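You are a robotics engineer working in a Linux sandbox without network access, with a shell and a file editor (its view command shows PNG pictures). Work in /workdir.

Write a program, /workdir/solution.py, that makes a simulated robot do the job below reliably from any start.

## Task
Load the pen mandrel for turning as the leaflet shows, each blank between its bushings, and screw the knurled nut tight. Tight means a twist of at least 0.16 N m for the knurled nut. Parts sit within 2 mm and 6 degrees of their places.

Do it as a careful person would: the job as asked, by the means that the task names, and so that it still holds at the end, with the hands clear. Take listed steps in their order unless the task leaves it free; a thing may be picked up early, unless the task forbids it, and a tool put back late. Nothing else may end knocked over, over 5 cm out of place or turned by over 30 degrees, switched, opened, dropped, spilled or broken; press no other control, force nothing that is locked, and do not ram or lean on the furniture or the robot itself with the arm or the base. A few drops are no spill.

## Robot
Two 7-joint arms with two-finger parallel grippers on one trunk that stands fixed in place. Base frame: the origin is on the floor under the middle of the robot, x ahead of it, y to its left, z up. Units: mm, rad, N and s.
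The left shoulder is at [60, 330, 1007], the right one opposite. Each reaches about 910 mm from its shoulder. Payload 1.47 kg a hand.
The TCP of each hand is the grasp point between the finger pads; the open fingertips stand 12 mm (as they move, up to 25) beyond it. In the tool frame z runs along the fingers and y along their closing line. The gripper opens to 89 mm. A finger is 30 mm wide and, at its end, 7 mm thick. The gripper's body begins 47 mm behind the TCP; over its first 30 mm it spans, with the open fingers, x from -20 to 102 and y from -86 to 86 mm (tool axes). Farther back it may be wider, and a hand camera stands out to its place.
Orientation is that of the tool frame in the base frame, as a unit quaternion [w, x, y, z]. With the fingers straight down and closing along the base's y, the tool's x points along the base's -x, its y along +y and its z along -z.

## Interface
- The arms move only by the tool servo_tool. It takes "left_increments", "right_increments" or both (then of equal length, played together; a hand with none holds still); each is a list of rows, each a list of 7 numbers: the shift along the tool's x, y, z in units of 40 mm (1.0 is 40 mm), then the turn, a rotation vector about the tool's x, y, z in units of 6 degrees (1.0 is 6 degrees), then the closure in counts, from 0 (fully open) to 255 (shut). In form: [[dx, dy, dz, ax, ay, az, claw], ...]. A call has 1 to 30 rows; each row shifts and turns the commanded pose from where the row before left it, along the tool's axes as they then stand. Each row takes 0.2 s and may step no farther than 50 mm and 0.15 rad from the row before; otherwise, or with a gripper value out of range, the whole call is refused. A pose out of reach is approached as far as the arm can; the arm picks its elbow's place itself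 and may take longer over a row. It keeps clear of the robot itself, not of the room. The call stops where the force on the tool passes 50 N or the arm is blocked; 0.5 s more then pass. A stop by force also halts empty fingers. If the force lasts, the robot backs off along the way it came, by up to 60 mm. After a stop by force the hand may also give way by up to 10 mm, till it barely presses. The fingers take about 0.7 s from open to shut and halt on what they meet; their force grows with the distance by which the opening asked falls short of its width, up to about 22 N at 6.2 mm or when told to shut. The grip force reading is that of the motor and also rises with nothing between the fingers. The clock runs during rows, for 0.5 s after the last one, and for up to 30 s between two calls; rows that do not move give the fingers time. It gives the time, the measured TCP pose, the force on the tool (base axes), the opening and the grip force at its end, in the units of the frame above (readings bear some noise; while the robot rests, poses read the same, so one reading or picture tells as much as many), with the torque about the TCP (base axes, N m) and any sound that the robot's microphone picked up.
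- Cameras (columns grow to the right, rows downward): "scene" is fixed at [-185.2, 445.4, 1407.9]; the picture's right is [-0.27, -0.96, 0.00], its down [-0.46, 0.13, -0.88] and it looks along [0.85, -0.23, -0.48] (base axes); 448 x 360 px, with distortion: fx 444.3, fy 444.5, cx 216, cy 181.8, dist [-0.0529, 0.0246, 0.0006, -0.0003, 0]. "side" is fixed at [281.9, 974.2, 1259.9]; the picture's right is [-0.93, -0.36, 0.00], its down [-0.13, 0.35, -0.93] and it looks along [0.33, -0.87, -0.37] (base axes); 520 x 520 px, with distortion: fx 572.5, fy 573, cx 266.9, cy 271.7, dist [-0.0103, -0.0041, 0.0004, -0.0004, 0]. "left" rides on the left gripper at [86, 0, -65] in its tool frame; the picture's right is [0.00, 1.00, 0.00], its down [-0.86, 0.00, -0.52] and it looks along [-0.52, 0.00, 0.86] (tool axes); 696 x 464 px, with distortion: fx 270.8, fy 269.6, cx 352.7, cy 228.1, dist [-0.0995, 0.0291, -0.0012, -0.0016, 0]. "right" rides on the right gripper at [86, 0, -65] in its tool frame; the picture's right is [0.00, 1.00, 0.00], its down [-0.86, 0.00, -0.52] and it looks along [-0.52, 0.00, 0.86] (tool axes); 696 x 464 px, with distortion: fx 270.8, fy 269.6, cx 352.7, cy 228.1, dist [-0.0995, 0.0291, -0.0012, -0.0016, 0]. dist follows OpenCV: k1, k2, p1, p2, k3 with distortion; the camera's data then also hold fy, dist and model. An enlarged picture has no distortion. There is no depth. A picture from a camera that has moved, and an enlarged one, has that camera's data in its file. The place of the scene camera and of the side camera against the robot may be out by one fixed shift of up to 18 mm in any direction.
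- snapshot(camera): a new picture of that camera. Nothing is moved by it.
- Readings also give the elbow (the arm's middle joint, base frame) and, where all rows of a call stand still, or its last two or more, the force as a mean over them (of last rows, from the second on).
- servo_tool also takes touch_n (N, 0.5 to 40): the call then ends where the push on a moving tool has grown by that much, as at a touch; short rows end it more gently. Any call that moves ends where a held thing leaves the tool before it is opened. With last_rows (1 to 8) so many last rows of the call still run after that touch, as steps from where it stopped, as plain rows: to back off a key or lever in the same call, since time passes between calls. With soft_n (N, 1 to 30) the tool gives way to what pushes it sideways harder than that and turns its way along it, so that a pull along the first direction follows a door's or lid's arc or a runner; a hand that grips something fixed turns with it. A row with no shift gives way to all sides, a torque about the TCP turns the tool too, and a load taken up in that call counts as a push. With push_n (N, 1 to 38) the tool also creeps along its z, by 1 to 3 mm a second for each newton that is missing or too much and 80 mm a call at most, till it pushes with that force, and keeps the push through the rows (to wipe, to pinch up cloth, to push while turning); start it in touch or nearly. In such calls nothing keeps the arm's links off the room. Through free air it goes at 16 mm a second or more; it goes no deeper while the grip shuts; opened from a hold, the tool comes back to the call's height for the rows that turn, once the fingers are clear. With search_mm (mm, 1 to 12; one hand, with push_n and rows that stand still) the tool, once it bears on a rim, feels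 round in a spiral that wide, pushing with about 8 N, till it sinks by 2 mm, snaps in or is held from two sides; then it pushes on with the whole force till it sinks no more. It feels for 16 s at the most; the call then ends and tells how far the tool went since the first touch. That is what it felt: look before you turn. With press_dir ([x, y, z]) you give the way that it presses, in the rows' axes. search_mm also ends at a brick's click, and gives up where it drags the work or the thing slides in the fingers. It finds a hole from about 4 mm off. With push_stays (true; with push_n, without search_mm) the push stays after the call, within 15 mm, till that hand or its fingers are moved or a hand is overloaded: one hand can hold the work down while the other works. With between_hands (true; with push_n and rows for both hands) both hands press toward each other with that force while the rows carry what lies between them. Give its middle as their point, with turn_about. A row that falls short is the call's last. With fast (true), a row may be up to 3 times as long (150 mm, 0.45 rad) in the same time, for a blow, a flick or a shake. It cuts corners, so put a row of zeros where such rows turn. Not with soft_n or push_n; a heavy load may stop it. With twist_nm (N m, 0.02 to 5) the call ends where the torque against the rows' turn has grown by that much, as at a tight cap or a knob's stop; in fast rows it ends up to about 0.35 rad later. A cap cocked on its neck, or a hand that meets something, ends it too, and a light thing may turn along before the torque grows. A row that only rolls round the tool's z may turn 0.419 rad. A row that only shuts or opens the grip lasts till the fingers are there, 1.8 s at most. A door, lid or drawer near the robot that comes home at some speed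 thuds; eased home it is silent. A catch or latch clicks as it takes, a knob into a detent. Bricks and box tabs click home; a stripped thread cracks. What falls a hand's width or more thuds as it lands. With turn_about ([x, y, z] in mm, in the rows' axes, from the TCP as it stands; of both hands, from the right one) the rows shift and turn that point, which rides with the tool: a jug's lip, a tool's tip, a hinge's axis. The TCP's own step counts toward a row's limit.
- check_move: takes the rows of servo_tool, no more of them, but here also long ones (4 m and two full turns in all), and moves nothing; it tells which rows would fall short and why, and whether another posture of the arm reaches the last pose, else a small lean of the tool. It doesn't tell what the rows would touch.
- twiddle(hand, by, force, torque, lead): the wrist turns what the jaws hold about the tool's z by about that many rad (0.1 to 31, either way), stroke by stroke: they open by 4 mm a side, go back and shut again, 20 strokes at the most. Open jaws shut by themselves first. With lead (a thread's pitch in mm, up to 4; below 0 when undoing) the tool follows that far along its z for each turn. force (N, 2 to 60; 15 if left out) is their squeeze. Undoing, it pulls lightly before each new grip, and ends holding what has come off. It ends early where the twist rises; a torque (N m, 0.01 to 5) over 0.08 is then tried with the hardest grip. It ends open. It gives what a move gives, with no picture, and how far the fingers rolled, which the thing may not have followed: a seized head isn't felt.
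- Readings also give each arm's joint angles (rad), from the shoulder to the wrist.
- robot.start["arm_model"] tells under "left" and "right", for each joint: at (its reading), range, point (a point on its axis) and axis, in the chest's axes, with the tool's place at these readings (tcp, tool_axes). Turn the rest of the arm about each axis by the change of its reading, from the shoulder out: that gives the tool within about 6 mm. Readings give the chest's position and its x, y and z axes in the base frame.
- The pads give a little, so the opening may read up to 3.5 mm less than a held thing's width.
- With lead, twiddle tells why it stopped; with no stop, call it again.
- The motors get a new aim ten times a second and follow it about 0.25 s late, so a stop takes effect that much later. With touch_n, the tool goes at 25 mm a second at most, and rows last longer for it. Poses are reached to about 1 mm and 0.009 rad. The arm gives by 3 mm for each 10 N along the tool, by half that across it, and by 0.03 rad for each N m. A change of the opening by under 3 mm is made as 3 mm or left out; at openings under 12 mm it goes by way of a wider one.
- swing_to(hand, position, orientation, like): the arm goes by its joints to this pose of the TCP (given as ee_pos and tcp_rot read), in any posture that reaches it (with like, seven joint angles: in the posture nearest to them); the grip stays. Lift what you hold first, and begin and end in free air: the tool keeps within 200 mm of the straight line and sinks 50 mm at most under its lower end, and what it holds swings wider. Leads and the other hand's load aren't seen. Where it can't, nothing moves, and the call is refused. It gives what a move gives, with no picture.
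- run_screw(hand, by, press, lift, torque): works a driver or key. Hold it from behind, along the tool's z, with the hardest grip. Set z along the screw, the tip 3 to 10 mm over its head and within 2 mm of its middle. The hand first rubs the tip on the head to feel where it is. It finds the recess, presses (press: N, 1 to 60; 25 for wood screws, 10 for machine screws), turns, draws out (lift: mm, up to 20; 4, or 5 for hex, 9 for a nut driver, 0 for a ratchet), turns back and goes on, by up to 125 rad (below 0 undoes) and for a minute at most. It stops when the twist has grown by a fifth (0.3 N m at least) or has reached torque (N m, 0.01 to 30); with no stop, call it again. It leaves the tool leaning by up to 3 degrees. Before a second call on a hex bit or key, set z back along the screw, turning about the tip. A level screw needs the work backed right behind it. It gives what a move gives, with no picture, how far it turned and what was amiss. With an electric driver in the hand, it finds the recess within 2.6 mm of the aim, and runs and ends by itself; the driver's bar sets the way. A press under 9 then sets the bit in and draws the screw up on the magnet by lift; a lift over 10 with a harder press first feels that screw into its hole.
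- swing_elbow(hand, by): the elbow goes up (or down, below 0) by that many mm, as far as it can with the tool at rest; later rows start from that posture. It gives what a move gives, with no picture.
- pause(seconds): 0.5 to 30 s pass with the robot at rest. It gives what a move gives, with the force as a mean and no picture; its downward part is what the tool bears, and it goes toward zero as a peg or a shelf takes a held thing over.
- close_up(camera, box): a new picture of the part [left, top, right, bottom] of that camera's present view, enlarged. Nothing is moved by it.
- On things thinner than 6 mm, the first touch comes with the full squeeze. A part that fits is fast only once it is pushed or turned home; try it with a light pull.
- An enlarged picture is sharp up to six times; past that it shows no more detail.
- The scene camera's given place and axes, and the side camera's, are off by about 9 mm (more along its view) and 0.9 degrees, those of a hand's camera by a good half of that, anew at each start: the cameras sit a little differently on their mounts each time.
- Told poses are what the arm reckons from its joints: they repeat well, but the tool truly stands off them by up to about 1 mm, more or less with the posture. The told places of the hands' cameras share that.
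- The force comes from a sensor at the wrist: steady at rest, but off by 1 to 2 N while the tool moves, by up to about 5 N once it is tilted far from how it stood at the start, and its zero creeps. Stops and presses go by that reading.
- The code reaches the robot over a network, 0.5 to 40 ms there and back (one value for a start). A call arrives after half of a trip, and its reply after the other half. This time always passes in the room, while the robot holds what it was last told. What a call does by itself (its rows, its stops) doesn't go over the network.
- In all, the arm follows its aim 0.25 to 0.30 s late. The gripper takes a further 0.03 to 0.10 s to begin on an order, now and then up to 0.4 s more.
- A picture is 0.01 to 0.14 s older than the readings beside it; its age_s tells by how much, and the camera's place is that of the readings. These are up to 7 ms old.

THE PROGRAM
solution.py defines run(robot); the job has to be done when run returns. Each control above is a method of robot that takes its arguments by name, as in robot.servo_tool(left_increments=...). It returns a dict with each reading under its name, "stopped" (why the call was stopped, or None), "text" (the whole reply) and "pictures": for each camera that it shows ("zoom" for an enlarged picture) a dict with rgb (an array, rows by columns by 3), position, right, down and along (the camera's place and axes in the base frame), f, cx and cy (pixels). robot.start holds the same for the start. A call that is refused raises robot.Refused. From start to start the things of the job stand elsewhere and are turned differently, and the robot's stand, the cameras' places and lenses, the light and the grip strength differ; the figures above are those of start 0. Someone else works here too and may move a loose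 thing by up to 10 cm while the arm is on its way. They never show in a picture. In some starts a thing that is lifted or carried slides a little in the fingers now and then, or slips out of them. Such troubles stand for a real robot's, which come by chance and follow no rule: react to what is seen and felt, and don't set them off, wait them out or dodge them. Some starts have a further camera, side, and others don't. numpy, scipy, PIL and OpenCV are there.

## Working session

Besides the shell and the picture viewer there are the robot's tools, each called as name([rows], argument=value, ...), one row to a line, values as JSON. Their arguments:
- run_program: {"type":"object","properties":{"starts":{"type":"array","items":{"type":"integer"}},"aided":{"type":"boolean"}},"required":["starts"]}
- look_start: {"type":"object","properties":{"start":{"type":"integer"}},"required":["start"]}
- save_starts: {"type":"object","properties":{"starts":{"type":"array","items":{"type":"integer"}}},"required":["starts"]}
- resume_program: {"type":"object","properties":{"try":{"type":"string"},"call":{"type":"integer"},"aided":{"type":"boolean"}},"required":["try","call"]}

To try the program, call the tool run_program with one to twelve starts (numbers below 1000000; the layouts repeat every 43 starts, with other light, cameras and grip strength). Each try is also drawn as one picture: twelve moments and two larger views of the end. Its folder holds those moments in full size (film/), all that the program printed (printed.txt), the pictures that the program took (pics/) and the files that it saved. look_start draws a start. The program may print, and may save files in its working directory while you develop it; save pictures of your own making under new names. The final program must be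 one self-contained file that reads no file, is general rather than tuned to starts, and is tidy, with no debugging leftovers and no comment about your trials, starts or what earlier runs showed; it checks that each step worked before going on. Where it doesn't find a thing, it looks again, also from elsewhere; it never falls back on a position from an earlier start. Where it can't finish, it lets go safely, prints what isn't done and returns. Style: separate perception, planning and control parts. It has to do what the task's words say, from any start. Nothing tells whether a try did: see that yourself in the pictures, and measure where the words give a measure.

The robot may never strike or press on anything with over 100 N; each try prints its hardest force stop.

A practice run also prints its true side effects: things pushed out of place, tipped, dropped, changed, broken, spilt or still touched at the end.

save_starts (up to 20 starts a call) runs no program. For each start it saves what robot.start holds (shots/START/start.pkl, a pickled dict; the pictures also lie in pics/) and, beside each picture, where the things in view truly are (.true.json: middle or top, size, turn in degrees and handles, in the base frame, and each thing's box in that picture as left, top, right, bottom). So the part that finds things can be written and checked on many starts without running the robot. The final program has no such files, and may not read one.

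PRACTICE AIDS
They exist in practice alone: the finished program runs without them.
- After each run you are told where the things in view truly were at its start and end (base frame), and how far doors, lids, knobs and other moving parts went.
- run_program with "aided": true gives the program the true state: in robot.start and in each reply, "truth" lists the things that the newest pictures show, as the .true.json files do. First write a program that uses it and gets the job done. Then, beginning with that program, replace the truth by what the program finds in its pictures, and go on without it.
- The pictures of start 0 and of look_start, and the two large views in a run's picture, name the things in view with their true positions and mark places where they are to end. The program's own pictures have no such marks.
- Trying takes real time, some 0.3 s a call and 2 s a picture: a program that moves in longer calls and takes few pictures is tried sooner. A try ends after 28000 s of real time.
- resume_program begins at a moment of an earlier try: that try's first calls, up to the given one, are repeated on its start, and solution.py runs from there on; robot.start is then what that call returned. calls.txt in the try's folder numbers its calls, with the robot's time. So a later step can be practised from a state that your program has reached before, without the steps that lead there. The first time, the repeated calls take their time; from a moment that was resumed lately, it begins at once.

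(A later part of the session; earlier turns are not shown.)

View /workdir/v/a.png

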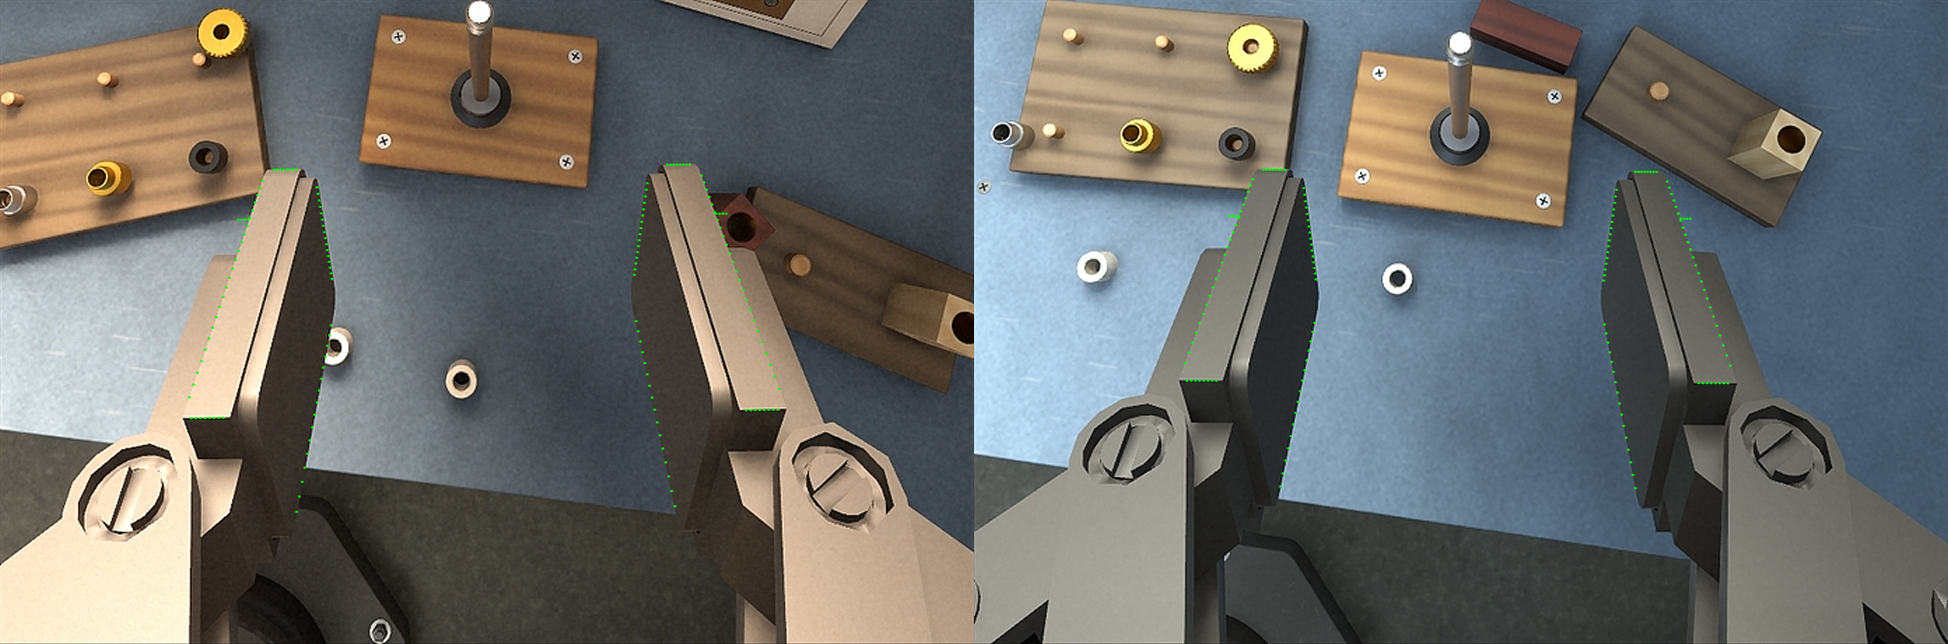

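```bash
cd /workdir && ls . src dev && cat dev/build.sh && cat src/00_head.py src/10_geometry.py src/20_models.py
```

```text
.:
dev
mont.py
pics
runs
shots
solution.py
src
start0
summ.py
v

dev:
build.sh
cal_geo.py
core.py
draw.py
e1.py
e2.py
e3.py
e4.py
e5.py
e6.py
e7.py
e8.py
e9.py
h3.npy
lib.py
prof.py
t_fing.py
t_ik.py
t_plan.py
t_rough.py
truth.py

src:
00_head.py
10_geometry.py
20_models.py
30_pictures.py
32_mandrel.py
40_kinematics.py
42_grips.py
50_control.py
60_job.py
#!/bin/bash
# build.sh [extra files]: concatenates the sources
cd /workdir; cat src/*.py > dev/core.py; cat src/*.py "$@" > solution.py
"""Load a pen mandrel as its leaflet shows and screw the knurled nut tight.

The leaflet's order, from the collar up: spacer, steel bushing (step up), long blank,
brass bushing, short blank, black bushing (step down), spacer, knurled nut (boss down).

Sections: geometry, the kit and the hand as models, perception, planning, control, the job.
Units are mm, rad and N, in the robot's base frame unless a name says otherwise.
"""
from dataclasses import dataclass, field
from functools import cached_property, lru_cache

import cv2
import numpy as np
from scipy import ndimage
from scipy.optimize import least_squares


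# ======================================================================================
# Geometry
# ======================================================================================

EX, EY, UP = np.eye(3)
deg = np.radians


def unit(v):
    v = np.asarray(v, float)
    return v / np.linalg.norm(v, axis=-1, keepdims=True)


def wrap(angle, period=2 * np.pi):
    """The angle brought into -period/2 .. period/2."""
    return (angle + period / 2) % period - period / 2


def rotation(vector):
    return cv2.Rodrigues(np.asarray(vector, float))[0]


def rotation_vector(matrix):
    return cv2.Rodrigues(np.ascontiguousarray(matrix))[0].ravel()


def heading(azimuth):
    return np.array([np.cos(azimuth), np.sin(azimuth), 0.0])


def azimuth_of(v):
    return float(np.arctan2(v[1], v[0]))


def flat_distance(a, b):
    return float(np.hypot(a[0] - b[0], a[1] - b[1]))


def grid(*axes):
    """All combinations of the given values, one a row."""
    return np.stack(np.meshgrid(*axes, indexing="ij"), -1).reshape(-1, len(axes)).astype(float)


def span(half, step):
    return np.arange(-np.floor(half / step), np.floor(half / step) + 0.5) * step


class Pose:
    """A place p and axes R (as columns)."""

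    def __init__(self, p, R=None):
        self.p = np.array(p, float)
        self.R = np.eye(3) if R is None else np.array(R, float)

    def __matmul__(self, other):
        return Pose(self.p + self.R @ other.p, self.R @ other.R)

    def inverse(self):
        return Pose(-self.R.T @ self.p, self.R.T)

    def to_world(self, points):
        return np.asarray(points, float) @ self.R.T + self.p

    def to_local(self, points):
        return (np.asarray(points, float) - self.p) @ self.R

    def shifted(self, shift):
        return Pose(self.p + shift, self.R)

    def at_height(self, z):
        return Pose([self.p[0], self.p[1], z], self.R)

    def nudged(self, change, axes=np.eye(3)):
        """Shifted by change[:3] and turned about its own origin by change[3:], both in `axes`."""
        return Pose(self.p + axes @ change[:3], rotation(axes @ change[3:]) @ self.R)

    @property
    def yaw(self):
        return azimuth_of(self.R[:, 0])


def yawed(p, yaw):
    return Pose(p, rotation(yaw * UP))


class Box:
    def __init__(self, pose, half):
        self.pose, self.half = pose, np.array(half, float)

    @classmethod
    def between(cls, low, high):
        low, high = np.minimum(low, high), np.maximum(low, high)
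        return cls(Pose((low + high) / 2), (high - low) / 2)

    def placed(self, pose):
        return Box(pose @ self.pose, self.half)

    def distance(self, points):
        """Signed distance of the points from the surface."""
        over = np.abs(self.pose.to_local(points)) - self.half
        return np.linalg.norm(np.maximum(over, 0), axis=-1) + np.minimum(over.max(-1), 0)

    def hides(self, points, eye):
        """Which of the points have this box between themselves and the eye."""
        start = self.pose.to_local(eye)
        way = self.pose.to_local(points) - start + 1e-9
        a, b = (-self.half - start) / way, (self.half - start) / way
        enter, leave = np.minimum(a, b).max(-1), np.maximum(a, b).min(-1)
        return (enter < leave) & (leave > 0) & (enter < 1)

    def surface(self, step):
        ticks = [np.linspace(-h, h, int(np.ceil(2 * h / step)) + 1) for h in self.half]
        points = grid(*ticks)
        return self.pose.to_world(points[(np.abs(points) > self.half - 1e-6).any(1)])


class Cylinder:
    """Round about the z axis of its pose, which lies in its middle."""

    def __init__(self, pose, radius, half_length):
        self.pose, self.half = pose, np.array([radius, radius, half_length], float)

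    def placed(self, pose):
        return Cylinder(pose @ self.pose, self.half[0], self.half[2])

    def distance(self, points):
        local = self.pose.to_local(points)
        over = np.stack([np.hypot(local[..., 0], local[..., 1]), np.abs(local[..., 2])], -1) - self.half[1:]
        return np.linalg.norm(np.maximum(over, 0), axis=-1) + np.minimum(over.max(-1), 0)


def circle(radius, z, count, centre=(0, 0)):
    """Points on a level circle, and their tangents."""
    a = (np.arange(count) + 0.5) * 2 * np.pi / count
    points = np.stack([centre[0] + radius * np.cos(a), centre[1] + radius * np.sin(a), np.full(count, z)], 1)
    return points, np.stack([-np.sin(a), np.cos(a), np.zeros(count)], 1)


def segment(a, b, count):
    """Points on a straight line, and their tangents."""
    a, b = np.array(a, float), np.array(b, float)
    share = (np.arange(count)[:, None] + 0.5) / count
    return a + share * (b - a), np.tile(unit(b - a), (count, 1))


def rectangle(half_x, half_y, z, step):
    corners = [(half_x, half_y, z), (-half_x, half_y, z), (-half_x, -half_y, z), (half_x, -half_y, z)]
    return joined(segment(a, b, max(2, round(np.linalg.norm(np.subtract(a, b)) / step)))
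                  for a, b in zip(corners, corners[1:] + corners[:1]))


def flanks(radius, z0, z1, eye, count):
    """The two outlines of an upright cylinder as seen from the eye."""
    distance = np.hypot(eye[0], eye[1])
    if distance < 1.5 * radius:
        return np.zeros((0, 3)), np.zeros((0, 3))
    ends = [radius * heading(azimuth_of(eye) + side * np.arccos(radius / distance)) for side in (-1, 1)]
    return joined(segment(end + z0 * UP, end + z1 * UP, count) for end in ends)


def joined(curves):
    points, tangents = zip(*curves)
    return np.concatenate(points), np.concatenate(tangents)


# ======================================================================================
# Models: the kit and the hand
# ======================================================================================

BENCH_HEIGHT = 730.0    # only where the search begins; heights are then taken from the mandrel
BOARD_THICKNESS = 15.0


@dataclass(frozen=True, eq=False)
class Kind:
    """A kind of part. Its frame lies in its middle, with z pointing up once it is on the mandrel."""
    name: str
    colour: str
    barrels: tuple      # (radius or half width, from z, to z), z from the lower end
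    bore: float
    rims: tuple         # (radius, z) of the circles that show as edges
    band: tuple         # (from z, to z) of the stretch that the fingers hold and that the stack bears on
    square: bool = False
    reversible: bool = True

    @property
    def length(self):
        return self.barrels[-1][2]

    @property
    def radius(self):
        return max(barrel[0] for barrel in self.barrels)

    def level(self, z):
        """A height above the lower end as a z in the part's frame."""
        return z - self.length / 2

    def solid(self):
        if self.square:
            return Box(Pose([0, 0, 0]), [self.radius, self.radius, self.length / 2])
        return Cylinder(Pose([0, 0, 0]), self.radius, self.length / 2)

    def contains(self, points, skin=0.25):
        r, z = np.hypot(points[..., 0], points[..., 1]), points[..., 2] + self.length / 2
        across = np.abs(points[..., :2]).max(-1) if self.square else r
        inside = np.zeros(r.shape, bool)
        for radius, z0, z1 in self.barrels:
            inside |= (across < radius - skin) & (z > z0 + skin) & (z < z1 - skin)
        return inside & (r > self.bore + skin)

    def unhidden(self, points, eye):
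        steps = np.geomspace(0.5, self.length + 2 * self.radius, 28)[:, None, None]
        return ~self.contains(points + steps * unit(eye - points)).any(0)

    def edges(self, eye, step):
        """Points and tangents of the edges that show from the eye, in the part's frame."""
        curves = [circle(r, self.level(z), max(10, round(2 * np.pi * r / step))) for r, z in self.rims]
        for radius, z0, z1 in self.barrels:
            z0, z1, count = self.level(z0), self.level(z1), max(2, round((z1 - z0) / step))
            if self.square:
                curves += [rectangle(radius, radius, z, step) for z in (z0, z1)]
                curves += [segment((x, y, z0), (x, y, z1), count) for x, y in grid([-radius, radius], [-radius, radius])]
            else:
                curves.append(flanks(radius, z0, z1, eye, count))
        points, tangents = joined(curves)
        seen = self.unhidden(points, eye)
        return points[seen], tangents[seen]


SPACER = Kind("spacer", "white", ((7.5, 0, 14),), 4.2,
              ((7.5, 0.3), (7.5, 13.7), (4.2, 0.7), (4.2, 13.3)), (0, 14))
STEEL_BUSHING = Kind("steel bushing", "steel", ((7, 0, 12), (5.7, 12, 17), (5.1, 17, 19)), 4.3,
                     ((7, 0.3), (7, 11.6), (5.1, 19), (4.45, 19), (4.3, 0.4)), (0, 12), reversible=False)
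BRASS_BUSHING = Kind("brass bushing", "brass", ((5.1, 0, 2), (5.7, 2, 7), (8.5, 7, 19), (5.7, 19, 24), (5.1, 24, 26)), 4.3,
                     ((5.1, 0), (4.45, 0), (8.5, 7.4), (8.5, 18.6), (5.1, 26), (4.45, 26)), (7, 19))
BLACK_BUSHING = Kind("black bushing", "black", ((5.1, 0, 2), (5.7, 2, 7), (8, 7, 19)), 4.3,
                     ((5.1, 0), (4.45, 0), (8, 7.3), (8, 18.7), (4.3, 18.6)), (7, 19), reversible=False)
LONG_BLANK = Kind("long blank", "red", ((11, 0, 58),), 6.1, ((6.4, 0), (6.4, 58)), (0, 58), square=True)
SHORT_BLANK = Kind("short blank", "pale wood", ((11, 0, 48),), 6.1, ((6.4, 0), (6.4, 48)), (0, 48), square=True)
NUT = Kind("knurled nut", "brass", ((7.5, 0, 4), (12.8, 4, 15)), 4.25,
           ((7.5, 0), (4.25, 0), (12.8, 4.8), (12.8, 14.0), (4.25, 15)), (4, 15), reversible=False)

STACK = (SPACER, STEEL_BUSHING, LONG_BLANK, BRASS_BUSHING, SHORT_BLANK, BLACK_BUSHING, SPACER, NUT)
KINDS = tuple(dict.fromkeys(STACK))


class Mandrel:
    """Its frame lies on the base's top, under the rod, with x along the base's long side."""
    BASE = (60.0, 40.0)
    BASE_THICKNESS = 18.0
    SCREWS = grid([-48, 48], [-28, 28], [0])
    SCREW_RADIUS = 4.0
    FLANGE = (16.0, 4.0)
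    COLLAR = (11.0, 16.0)
    ROD_RADIUS = 4.0
    TIP = (3.0, 193.4)
    PITCH = 1.25
    LANDMARKS = np.vstack([SCREWS, [0, 0, TIP[1]]])

    @classmethod
    def edges(cls, eye, step):
        curves = [rectangle(*cls.BASE, -0.5, 3 * step), circle(*cls.FLANGE, round(50 / step)), circle(*cls.TIP, round(40 / step))]
        curves += [circle(cls.SCREW_RADIUS, 0, round(25 / step), screw[:2]) for screw in cls.SCREWS]
        return joined(curves)


class RodTip:
    """The rod's flat end, in a frame at its middle."""

    @staticmethod
    def edges(eye, step):
        return circle(Mandrel.TIP[0], 0, 48)


@dataclass(eq=False)
class Part:
    kind: Kind
    pose: Pose

    @property
    def axis(self):
        return self.pose.R[:, 2]

    def solid(self):
        return self.kind.solid().placed(self.pose)


def upright_cylinder(foot, radius, height):
    return Cylinder(Pose(foot + height / 2 * UP), radius, height / 2)


@dataclass
class Scene:
    """What is known of the bench."""
    mandrel: Pose
    fixtures: list = field(default_factory=list)    # boards, tray and leaflet
    parts: list = field(default_factory=list)       # the loose parts
    loaded: int = 0                                 # how many parts of STACK are on the rod

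    @property
    def bench(self):
        return self.mandrel.p[2] - Mandrel.BASE_THICKNESS

    @property
    def tip(self):
        return self.mandrel.to_world(Mandrel.LANDMARKS[-1])

    def seat(self, index):
        """The pose of STACK[index] on the loaded mandrel."""
        kind = STACK[index]
        below = Mandrel.COLLAR[1] + sum(other.band[1] - other.band[0] for other in STACK[:index])
        return self.mandrel.shifted((below - kind.level(0 if kind is NUT else kind.band[0])) * UP)

    def solids(self, without=None):
        foot, thickness = self.mandrel.p, Mandrel.BASE_THICKNESS
        solids = [Box(Pose([foot[0], foot[1], self.bench - 100]), [1500, 1500, 100]),
                  Box(self.mandrel.shifted(-thickness / 2 * UP), [*Mandrel.BASE, thickness / 2])]
        solids += [upright_cylinder(foot, *size) for size in (Mandrel.FLANGE, Mandrel.COLLAR, (Mandrel.ROD_RADIUS, Mandrel.TIP[1]))]
        solids += [Part(STACK[index], self.seat(index)).solid() for index in range(self.loaded)]
        solids += [solid for fixture in self.fixtures for solid in fixture.solids()]
        return solids + [part.solid() for part in self.parts if part is not without]


FULL_OPENING = 88.8
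FINGER_HALF_WIDTH = 15.0
CAMERA_IN_TOOL = Pose([86, 0, -65], np.array([[0, 1, 0], [-0.857, 0, -0.515], [-0.515, 0, 0.857]]).T)


def fingertip_reach(opening):
    """How far the fingertips stand beyond the TCP; they swing on 55 mm links."""
    sideways = 35.5 - (FULL_OPENING - opening) / 2
    return float(np.sqrt(55.0 ** 2 - sideways ** 2) - 30.0)


def finger_boxes(opening):
    """Pads, their backs and the linkage, in the tool frame."""
    tip, gap, boxes = fingertip_reach(opening), opening / 2, []
    for side in (-1, 1):
        boxes += [Box.between([-15, side * gap, tip - 40], [15, side * (gap + 7), tip]),
                  Box.between([-9, side * (gap + 7), tip - 45], [9, side * (gap + 14), tip - 9]),
                  Box.between([-16, side * (gap + 3), -50], [16, side * (gap + 18), tip - 38]),
                  Box.between([-8, side * (gap + 14), -62], [8, side * (55 + 0.7 * gap), tip - 48])]
    return boxes


HAND_BOXES = (Box.between([-24, -55, -77], [24, 55, -47]), Box.between([-40, -55, -160], [40, 55, -77]),
              Box.between([-60, -18, -123], [-34, 18, -85]))
CAMERA_BOXES = (Box(Pose([96, 0, -84], rotation(deg(-28) * EY)), [14, 12, 13]),
                Box(Pose([60, 0, -109], rotation(deg(-33) * EY)), [30, 10, 6]))


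def facing(azimuth, tilt):
    """Tool axes with the camera's side toward the azimuth and the fingers swung from straight down toward it."""
    return rotation(azimuth * UP) @ rotation(-tilt * EY) @ np.diag([1.0, -1.0, -1.0])
```

```bash
cd /workdir && cat src/30_pictures.py src/32_mandrel.py
```

```text
# ======================================================================================
# Perception: pictures, and fitting models to their edges
# ======================================================================================

class Picture:
    """A picture with its camera. `mount` corrects the told camera pose; `blinds` are boxes in the way."""

    def __init__(self, shot, mount=np.zeros(6), blinds=()):
        self.shot, self.blinds = shot, blinds
        self.rgb = np.asarray(shot["rgb"])
        told = Pose(shot["position"], np.stack([shot["right"], shot["down"], shot["along"]], 1))
        self.camera = told.nudged(mount, told.R)
        self.eye = self.camera.p

    def remounted(self, mount):
        return Picture(self.shot, mount, self.blinds)

    def project(self, points):
        local = self.camera.to_local(points)
        depth = np.maximum(local[..., 2], 1e-3)
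        x, y = local[..., 0] / depth, local[..., 1] / depth
        if "dist" in self.shot:
            k1, k2, p1, p2, k3 = self.shot["dist"]
            rr = np.minimum(x * x + y * y, 9.0)
            gain = 1 + rr * (k1 + rr * (k2 + rr * k3))
            x, y = (x * gain + 2 * p1 * x * y + p2 * (rr + 2 * x * x),
                    y * gain + 2 * p2 * x * y + p1 * (rr + 2 * y * y))
        f = self.shot["f"]
        return np.stack([self.shot["cx"] + f * x, self.shot["cy"] + self.shot.get("fy", f) * y], -1)

    def scale(self, point):
        """Pixels to the millimetre at that point."""
        return self.shot["f"] / max(self.camera.to_local(point)[2], 1.0)

    def frames(self, points, border=3):
        local, pixel = self.camera.to_local(points), self.project(points)
        size = np.array(self.rgb.shape[1::-1])
        ahead = local[..., 2] > 0.5 * np.linalg.norm(local, axis=-1)
        return ahead & ((pixel > border) & (pixel < size - 1 - border)).all(-1)

    def shows(self, points, border=3):
        seen = self.frames(points, border)
        for box in self.blinds:
            seen &= ~box.hides(points, self.eye)
        return seen

    @staticmethod
    def sample(image, pixels):
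        flat = pixels.reshape(-1, 2).astype(np.float32)
        padded = np.pad(flat, ((0, -len(flat) % 1024), (0, 0))).reshape(-1, 1024, 2)
        values = cv2.remap(image, padded, None, cv2.INTER_LINEAR, borderMode=cv2.BORDER_REPLICATE)
        return values.reshape(-1, *image.shape[2:])[:len(flat)].reshape(*pixels.shape[:-1], *image.shape[2:])

    @cached_property
    def smooth(self):
        return cv2.GaussianBlur(self.rgb.astype(np.float32), (0, 0), 0.9)

    def colours(self, points):
        return self.sample(self.smooth, self.project(points))

    @cached_property
    def slopes(self):
        """The colour gradient's tensor (xx, xy, yy), on a scale that lifts dark edges."""
        tone = 100 * np.log(self.smooth + 25)
        grey = tone.mean(2, keepdims=True)
        tone = grey + 1.5 * (tone - grey)
        gx, gy = (cv2.Sobel(tone, cv2.CV_32F, dx, 1 - dx, scale=0.125) for dx in (1, 0))
        return np.stack([(gx * gx).mean(2), (gx * gy).mean(2), (gy * gy).mean(2)], -1)

    def edge_strength(self, pixels, normals):
        """How much more the colour changes across an edge with these normals than along it."""
        xx, xy, yy = np.moveaxis(self.sample(self.slopes, pixels), -1, 0)
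        nx, ny = normals[..., 0], normals[..., 1]
        across = np.maximum(xx * nx * nx + 2 * xy * nx * ny + yy * ny * ny, 0)
        return np.maximum(np.sqrt(across) - 1.5 * np.sqrt(np.maximum(xx + yy - across, 0)), 0)

    def outline(self, model, pose, step):
        """The model's visible edge points, in its own frame, and their normals in the picture."""
        local, tangents = model.edges(pose.to_local(self.eye), step)
        points = pose.to_world(local)
        along = self.project(points + 0.2 * tangents @ pose.R.T) - self.project(points)
        size = np.linalg.norm(along, axis=1)
        keep = self.shows(points) & (size > 0.06 * self.scale(pose.p))
        along = along[keep] / size[keep, None]
        return local[keep], np.stack([-along[:, 1], along[:, 0]], 1)


def evidence(strength):
    return strength / (strength + 1.5)


def edge_scores(model, pose, pictures, shifts=np.zeros((1, 3)), step=1.5):
    """For each shift of the pose, the share (0..1) of the model's edges that the pictures bear out."""
    total, count = np.zeros(len(shifts)), 0
    for picture in pictures:
        local, normals = picture.outline(model, pose, step)
        if len(local):
            pixels = picture.project(pose.to_world(local) + shifts[:, None])
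            total += evidence(picture.edge_strength(pixels, normals)).sum(1)
            count += len(local)
    return total / max(count, 20)


def search(model, poses, pictures, shifts, step=1.5):
    """The best of the poses, each tried at all shifts, and its score."""
    best = (-1.0, None)
    for pose in poses:
        scores = edge_scores(model, pose, pictures, shifts, step)
        if scores.max() > best[0]:
            best = (scores.max(), pose.shifted(shifts[scores.argmax()]))
    return best[1], best[0]


def nearest_edges(picture, pixels, normals, reach):
    """Offsets along the normals to the best edge within `reach` pixels, and how sure each is."""
    offsets = np.linspace(-reach, reach, 2 * int(np.ceil(1.5 * reach)) + 1)
    strength = picture.edge_strength(pixels[:, None] + offsets[:, None] * normals[:, None], normals[:, None])
    before, here, after = strength[:, :-2], strength[:, 1:-1], strength[:, 2:]
    merit = np.where((here >= before) & (here > after), evidence(here), 0) * np.exp(-0.7 * (offsets[1:-1] / reach) ** 2)
    rows, best = np.arange(len(pixels)), merit.argmax(1)
    a, b, c = before[rows, best], here[rows, best], after[rows, best]
    fine = np.clip(0.5 * (a - c) / np.minimum(a - 2 * b + c, -1e-6), -0.5, 0.5)
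    return offsets[best + 1] + fine * (offsets[1] - offsets[0]), merit[rows, best]


def refine(model, start, pictures, freedom, axes=np.eye(3), reaches=(1.5, 1.0, 0.6, 0.4), step=0.7):
    """Pull the model onto the pictures' edges. `freedom` gives the likely size of its three
    shifts and three turns in `axes`; `reaches` are the distances (mm) searched round by round."""
    freedom = np.maximum(np.asarray(freedom, float), 1e-6)
    change, probe = np.zeros(6), np.array([0.05] * 3 + [5e-4] * 3)
    for reach in reaches:
        pose, slopes, gaps, weights = start.nudged(change, axes), [], [], []
        probed = [start.nudged(change + d, axes) for d in np.diag(probe)]
        for picture in pictures:
            local, normals = picture.outline(model, pose, step)
            if len(local) < 5:
                continue
            scale, pixels = picture.scale(pose.p), picture.project(pose.to_world(local))
            offsets, sureness = nearest_edges(picture, pixels, normals, max(2.0, reach * scale))
            moves = np.stack([picture.project(other.to_world(local)) - pixels for other in probed], -1)
            slopes.append((moves * normals[..., None]).sum(1) / probe / scale)
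            gaps.append(offsets / scale)
            weights.append(sureness ** 2 / (0.15 ** 2 + (1.0 / scale) ** 2))
        if not gaps:
            break
        slopes, gaps, weights = np.concatenate(slopes) * freedom, np.concatenate(gaps), np.concatenate(weights)
        update = np.zeros(6)
        for softness in (1.0, 0.5, 0.3, 0.3, 0.3):
            w = weights / (1 + ((gaps - slopes @ update) / (softness * reach)) ** 2) ** 2
            update = np.linalg.solve(slopes.T @ (w[:, None] * slopes) + np.eye(6), slopes.T @ (w * gaps) - change / freedom)
        change = change + update * freedom
    return start.nudged(change, axes)


def warmth(rgb):
    """Positive for wood and brass, near zero for grey, negative for the blue bench."""
    return (rgb[..., 0] - rgb[..., 2]) / (rgb[..., 0] + rgb[..., 2] + 16)


class Plan:
    """A raster on a level plane: rows run along the frame's x, columns along its y."""

    def __init__(self, frame, half_x, half_y, step):
        xs, ys = span(half_x, step), span(half_y, step)
        self.frame, self.step = frame, step
        self.local = grid(xs, ys, [0]).reshape(len(xs), len(ys), 3)
        self.points = frame.to_world(self.local)

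    def view(self, picture, lift=0.0):
        """The picture's colours on the raster, and where it has any."""
        points = self.points + lift * UP
        return picture.colours(points), picture.frames(points)


def convolved(image, kernel):
    return cv2.filter2D(image.astype(np.float32), -1, (kernel / kernel.sum()).astype(np.float32), borderType=cv2.BORDER_CONSTANT)


def kernel_axes(half, step, yaw):
    """Coordinates of a kernel's cells along and across a direction."""
    x, y = np.meshgrid(span(half, step), span(half, step), indexing="ij")
    return x * np.cos(yaw) + y * np.sin(yaw), y * np.cos(yaw) - x * np.sin(yaw)


# ======================================================================================
# Perception: the mandrel, and the hand camera's true mounting
# ======================================================================================

def spot_mandrel(pictures, centre, half_x, half_y, step=4.0):
    """Rough poses of the mandrel's base, best first: an orange rectangle on blue with a dark middle."""
    plan = Plan(Pose([centre[0], centre[1], BENCH_HEIGHT + Mandrel.BASE_THICKNESS]), half_x, half_y, step)
    yaws, (a, b) = deg(np.arange(0, 180, 7.5)), Mandrel.BASE
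    votes = np.zeros((len(yaws), *plan.points.shape[:2]), np.float32)
    for picture in pictures:
        rgb, seen = plan.view(picture)
        orange = np.clip((warmth(rgb) - 0.1) / 0.2, 0, 1) * seen
        blue = np.clip(0.3 - warmth(rgb) / 0.12, 0, 1) * seen
        for vote, yaw in zip(votes, yaws):
            u, v = np.abs(kernel_axes(100, step, yaw))
            wood = convolved(orange, (u < a - 2) & (v < b - 2) & (np.hypot(u, v) > 22))
            middle = convolved(orange, np.hypot(u, v) < 12)
            around = convolved(blue - orange, (u < a + 20) & (v < b + 20) & ((u > a + 2) | (v > b + 2)))
            vote += ndimage.gaussian_filter(wood ** 2 * np.clip(wood - middle + 0.2, 0, 0.7) * np.clip(around + 0.2, 0, 1), 4 / step)
    best, found = votes.max(0), []
    while best.max() > 0.04 and len(found) < 3:
        cell = np.unravel_index(best.argmax(), best.shape)
        found.append(yawed(plan.points[cell], yaws[votes[(slice(None), *cell)].argmax()]))
        best[np.linalg.norm(plan.points - plan.points[cell], axis=-1) < 90] = 0
    return found


def fit_mandrel(picture, guess, slack):
    """The mandrel's pose as this one picture shows it, searched within `slack` mm of the guess; None if absent."""
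    turns = span(deg(slack / 2), deg(1.5))
    shifts = grid(span(slack, 1.2), span(slack, 1.2), span(slack, 8.0)) @ [EX, EY, unit(picture.eye - guess.p)]
    pose, _ = search(Mandrel, [guess.nudged(np.r_[0, 0, 0, 0, 0, turn]) for turn in turns], [picture], shifts, step=4.0)
    pose = refine(Mandrel, pose, [picture], [3, 3, 8, 0.003, 0.003, 0.02], reaches=(2.0, 1.5, 1.0, 0.7))
    tip, score = find_tip(picture, pose, 5.0)
    if score < 0.3:
        return None
    pose = refine(Mandrel, aimed_at(pose, tip, picture.eye), [picture], [2, 2, 2, 0.01, 0.01, 0.02], reaches=(0.8, 0.5, 0.4))
    return pose if edge_scores(Mandrel, pose, [picture])[0] > 0.5 else None


def aimed_at(mandrel, tip, eye):
    """The mandrel tilted about its foot until its tip lies at the given one, as seen from the eye."""
    axis = mandrel.R[:, 2]
    return Pose(mandrel.p, rotation(np.cross(axis, unit(tip - mandrel.p))) @ mandrel.R)


def find_tip(picture, mandrel, slack):
    """Where the rod's end shows, taken at its known height, and how well."""
    guess = Pose(mandrel.to_world(Mandrel.LANDMARKS[-1]))
    pose, _ = search(RodTip, [guess], [picture], grid(span(slack, 0.15), span(slack, 0.15), [0]))
    pose = refine(RodTip, pose, [picture], [0.5, 0.5, 0, 0, 0, 0], reaches=(0.3, 0.2))
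    return pose.p, edge_scores(RodTip, pose, [picture])[0]


def calibrate(sightings):
    """From (picture, mandrel pose in it) pairs: the one upright mandrel and the camera mount that
    explain them all, and the misfit (mm) of each picture."""
    marks = [picture.project(pose.to_world(Mandrel.LANDMARKS)) for picture, pose in sightings]
    scales, first = [picture.scale(pose.p + 40 * UP) for picture, pose in sightings], sightings[0][1]

    def misfits(x):
        points = yawed(x[:3], x[3]).to_world(Mandrel.LANDMARKS)
        return np.array([(picture.remounted(x[4:]).project(points) - mark) / scale
                         for (picture, _), mark, scale in zip(sightings, marks, scales)])

    def residuals(x):
        return np.r_[misfits(x).ravel() / 0.3, x[4:7] / [6, 6, 20], x[7:] / 0.012]

    x = least_squares(residuals, np.r_[first.p, first.yaw, np.zeros(6)], loss="soft_l1", x_scale=[1, 1, 1, .01] + [1] * 3 + [.005] * 3).x
    return yawed(x[:3], x[3]), x[4:], np.sqrt((misfits(x) ** 2).mean((1, 2)))
```

```bash
cd /workdir && cat src/40_kinematics.py src/42_grips.py
```

```text
# ======================================================================================
# Planning: the arm's reach and postures
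# ======================================================================================

class Chain:
    """The kinematics of one arm."""
    WRIST_BACK = 247.0                                          # from the TCP along the tool
    MARGIN = np.array([0.3, 0.2, 0.3, 0.22, 0.3, 0.25, 0.3])    # kept from each joint's ends
    POSTURE = np.array([0, 0, 4e-4, 0, 4e-5, 0, 0])             # how firmly each joint is drawn to zero

    def __init__(self, model, chest_position, chest_axes):
        chest = Pose(chest_position, np.array(chest_axes, float).T)
        self.points, self.axes = chest.to_world(model["point"]), np.array(model["axis"]) @ chest.R.T
        self.tool = chest @ Pose(model["tcp"], np.array(model["tool_axes"], float).T)
        self.at, self.limits = np.array(model["at"]), np.array(model["range"])
        self.shoulder = self.points[0]

    def forward(self, joints):
        """A point on each joint's axis, the axes, and the tool's pose."""
        R, p, points, axes = np.eye(3), np.zeros(3), [], []
        for point, axis, angle in zip(self.points, self.axes, joints - self.at):
            points.append(R @ point + p)
            axes.append(R @ axis)
            R = R @ rotation(axis * angle)
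            p = points[-1] - R @ point
        return np.array(points), np.array(axes), Pose(p, R) @ self.tool

    def outward(self, point):
        return azimuth_of(point - self.shoulder)

    def seed(self, pose):
        """Joint angles of the elbow-up posture, roughly right for the pose."""
        joints = np.array([0.0, 0.4, 0.0, 1.6, 0.0, 1.0, 0.0])
        wrist = pose.to_world([0, 0, -self.WRIST_BACK])
        joints[0] = self.outward(wrist) * np.sign(self.axes[0, 2])
        _, axes, tool = self.forward(joints)
        joints[6] = wrap(hand_azimuth(pose) - self.outward(wrist)) * -np.sign(axes[6] @ tool.R[:, 2])
        return joints

    def solve(self, pose, joints=None):
        """Joint angles for the pose with the elbow up, clear of the joints' ends; None if there are none."""
        joints = self.seed(pose) if joints is None else joints.copy()
        low, high = self.limits[:, 0] + self.MARGIN, self.limits[:, 1] - self.MARGIN
        for _ in range(40):
            points, axes, tool = self.forward(joints)
            error = np.r_[(pose.p - tool.p) / 300, rotation_vector(pose.R @ tool.R.T)]
            jacobian = np.vstack([np.cross(axes, tool.p - points).T / 300, axes.T])
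            step = np.linalg.solve(jacobian.T @ jacobian + np.diag(self.POSTURE + 2e-4), jacobian.T @ error - self.POSTURE * joints)
            joints = np.clip(joints + step * min(1.0, 0.4 / max(np.abs(step).max(), 1e-9)), low, high)
            if np.abs(step).max() < 2e-3:
                break
        return joints if np.linalg.norm(error) < 0.006 else None


def hand_azimuth(pose):
    return azimuth_of(np.cross(UP, pose.R[:, 1]))


def viewpoint(target, distance, azimuth, tilt, slant=0.0):
    """A tool pose whose camera is at that distance from the target, looking `slant` off straight down toward the azimuth."""
    R = facing(azimuth, tilt)
    eye = target - distance * (np.sin(slant) * heading(azimuth) - np.cos(slant) * UP)
    return Pose(eye - R @ CAMERA_IN_TOOL.p, R)



# ======================================================================================
# Planning: clearances and grips
# ======================================================================================

LEAST_CLEARANCE = 1.2
GOOD_CLEARANCE = 5.0
RELEASE_PLAY = 8.0      # how much wider than a part the fingers open to let go of it


@lru_cache(maxsize=None)
def hand_spheres(opening):
    """The hand as points in the tool frame and the room that each needs."""
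    pads, backs = finger_boxes(opening)[0::4], [box for k, box in enumerate(finger_boxes(opening)) if k % 4]
    groups = [(pads, 3.5, 0.0), (backs, 5.0, 1.0), (CAMERA_BOXES, 5.0, 2.0), (HAND_BOXES, 8.0, 5.0)]
    points = [np.vstack([box.surface(step) for box in boxes]) for boxes, step, _ in groups]
    return np.vstack(points), np.concatenate([np.full(len(p), room) for p, (_, _, room) in zip(points, groups)])


def clearance(points, radii, solids):
    return min((float((solid.distance(points) - radii).min()) for solid in solids), default=np.inf)


def hand_clearance(pose, opening, solids):
    points, radii = hand_spheres(round(opening))
    return clearance(pose.to_world(points), radii, solids)


def arm_clearance(chain, joints, solids):
    """Of the wrist and the forearm, taken as chains of spheres."""
    points, _, tool = chain.forward(joints)
    flange = tool.to_world(np.linspace([0, 0, -185], [0, 0, -275], 4))
    wrist, forearm = np.linspace(flange[2], points[5], 3), np.linspace(points[5], points[3], 9)
    return clearance(np.vstack([flange, wrist, forearm]), np.r_[[55] * 4, [72] * 12], solids)


@dataclass(frozen=True)
class Grip:
    """How the fingers hold an upright part: their tilt, and how far ahead of its axis and
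    above the lower end of its band their lowest corner stands."""
    kind: Kind
    tilt: float
    ahead: float
    up: float

    def tool(self, part_pose, spin):
        """The tool's pose with the camera's side turned by `spin` about the part's axis."""
        R = facing(spin, self.tilt)
        corner = self.ahead * heading(spin) + (self.kind.level(self.kind.band[0]) + self.up) * UP
        return part_pose @ Pose(corner - R @ [-FINGER_HALF_WIDTH, 0, fingertip_reach(self.width)], R)

    @property
    def width(self):
        return 2 * self.kind.radius

    @cached_property
    def contact(self):
        """The length of band that lies between the pads even if the aim is a little off."""
        heights = np.arange(self.kind.band[0], self.kind.band[1], 0.5) + 0.25
        points = np.stack([grid([miss], [0], self.kind.level(heights)) for miss in (-1.2, 1.2)])
        local, tip = self.tool(Pose([0, 0, 0]), 0.0).to_local(points), fingertip_reach(self.width)
        return 0.5 * ((np.abs(local[..., 0]) < FINGER_HALF_WIDTH) & (np.abs(local[..., 2] - tip + 19) < 19)).sum(1).min()

    @cached_property
    def cost(self):
        wanted, foot = (18.0, 16.0) if self.kind.square else (9.0, 2.5)
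        off_centre = abs(self.ahead + FINGER_HALF_WIDTH) if self.tilt < deg(10) else 0.0
        return 0.8 * max(0.0, wanted - self.contact) + 0.1 * abs(self.up - foot) + 0.02 * abs(self.ahead) + 0.1 * off_centre


@lru_cache(maxsize=None)
def grips(kind, tilt):
    """The sound grips at that tilt, best first."""
    ups = np.arange(-4.0, 40.0, 4.0) if kind.square else np.r_[-24:0:2.0, 0.5:8:1.0]
    every = (Grip(kind, tilt, ahead, up) for ahead, up in grid(np.arange(-18.0, 11.0, 1.5), ups))
    return sorted((grip for grip in every if grip.contact >= (12 if kind.square else 5)), key=lambda grip: grip.cost)


@dataclass
class Stance:
    """A tool pose at a part, and the way down to it from above."""
    grip: Grip
    part_pose: Pose
    tool: Pose
    opening: float
    cost: float
    overhead: Pose = None
    joints: np.ndarray = None   # those of the overhead pose

    @property
    def hold(self):
        """The part's pose in the tool frame."""
        return self.tool.inverse() @ self.part_pose


class Planner:
    """Finds how to take a part and where to bring it, for one arm and the scene as it is known."""
    THREADING_TILTS = deg([45, 50, 56, 62, 70, 80, 90])
    SLIDES = (0, 3, 6, 10, 15, 20, 30, 45, 60)     # heights over its seat from which a part may be let slide

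    def __init__(self, chain, scene):
        self.chain, self.scene = chain, scene

    def travel_height(self, kind=None):
        return self.scene.tip[2] + (120 if kind and kind.square else 95)

    def reach(self, stance, solids):
        """Adds the way down to the stance; False if the arm cannot follow it."""
        overhead = stance.tool.at_height(self.travel_height(stance.grip.kind))
        top = self.chain.solve(overhead)
        joints = None if top is None else self.chain.solve(stance.tool, top)
        if joints is None or np.abs(joints - top).max() > 1.3 or arm_clearance(self.chain, joints, solids) < 5:
            return False
        stance.overhead, stance.joints = overhead, top
        return True

    def awkwardness(self, tool):
        return 0.6 * abs(wrap(hand_azimuth(tool) - self.chain.outward(tool.p)))

    def takings(self, part, tilts):
        """Stances in which the hand fits round the part, best first."""
        solids, kind, stances = self.scene.solids(without=part), part.kind, []
        near = [solid for solid in solids if solid.distance(part.pose.p) < 60]
        poses = [part.pose] + [part.pose @ Pose([0, 0, 0], rotation(np.pi * EX))] * kind.reversible
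        for pose in poses:
            for spin in self.spins(kind, pose):
                for tilt in tilts:
                    R = pose.R @ facing(spin, tilt)
                    if R[2, 2] < -0.4 and abs(R[2, 1]) < 0.35 and R[2, 0] > -0.55:
                        stances += self.fitting_stances(kind, pose, spin, tilt, near, solids)
        return sorted(stances, key=lambda stance: stance.cost)

    @staticmethod
    def spins(kind, pose):
        if kind.square:
            return deg([0, 90, 180, 270])
        if abs(pose.R[2, 2]) > 0.95:
            return deg(np.arange(0, 360, 15))
        return azimuth_of(pose.R[2]) + np.pi + deg([0, -15, 15, 180])

    def fitting_stances(self, kind, pose, spin, tilt, near, solids):
        stances, options = [], grips(kind, tilt)
        if not options:
            return []
        tools = [grip.tool(pose, spin) for grip in options]
        for play in (16.0, 11.0, 7.0):
            opening = options[0].width + play
            pads = np.vstack([box.surface(5.0) for box in finger_boxes(opening)[0::4]])
            points = (pads @ tools[0].R.T) + np.array([tool.p for tool in tools])[:, None]
            room = np.min([solid.distance(points).min(1) for solid in near], axis=0)
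            costs = np.where(room > LEAST_CLEARANCE, [grip.cost for grip in options] + 1.5 * np.maximum(0, 2.5 - room), np.inf)
            best = costs.argmin()
            if np.isfinite(costs[best]):
                room = hand_clearance(tools[best].shifted(2.5 * UP), opening, solids)
                if room > LEAST_CLEARANCE:
                    cost = costs[best] + 0.25 * (16 - play) + 1.2 * max(0, GOOD_CLEARANCE - room) + self.awkwardness(tools[best])
                    stances.append(Stance(options[best], pose, tools[best], opening, cost))
                    if room > GOOD_CLEARANCE - 1:
                        break
        return stances

    def threading(self, grip, part):
        """The best stance in which to let go of the part on the rod; None if there is none."""
        solids, seat, stances = self.scene.solids(without=part), self.scene.seat(self.scene.loaded), []
        opening = grip.width + RELEASE_PLAY
        for spin in deg([0, 90, 180, 270] if grip.kind.square else np.arange(0, 360, 30)):
            tool = grip.tool(seat, spin)
            if self.awkwardness(tool) > 0.6 * deg(125):
                continue
            for slide in self.SLIDES:
                lifted = tool.shifted(slide * UP)
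                if hand_clearance(lifted, grip.width, solids) > LEAST_CLEARANCE < hand_clearance(lifted, opening, solids):
                    stances.append(Stance(grip, seat.shifted(slide * UP), lifted, opening, 0.12 * slide + self.awkwardness(tool)))
                    break
        return next((stance for stance in sorted(stances, key=lambda s: s.cost) if self.reach(stance, solids)), None)

    def best_pair(self, part, tilts, placing):
        """The cheapest (taking, placing) stances that share a grip; None if there are none."""
        solids, placing, best = self.scene.solids(without=part), lru_cache(maxsize=None)(placing), (np.inf, None)
        for taking in self.takings(part, tilts):
            if taking.cost >= best[0]:
                break
            goal = placing(taking.grip, part)
            if goal and taking.cost + goal.cost < best[0] and self.reach(taking, solids):
                best = (taking.cost + goal.cost, (taking, goal))
        return best[1]
```

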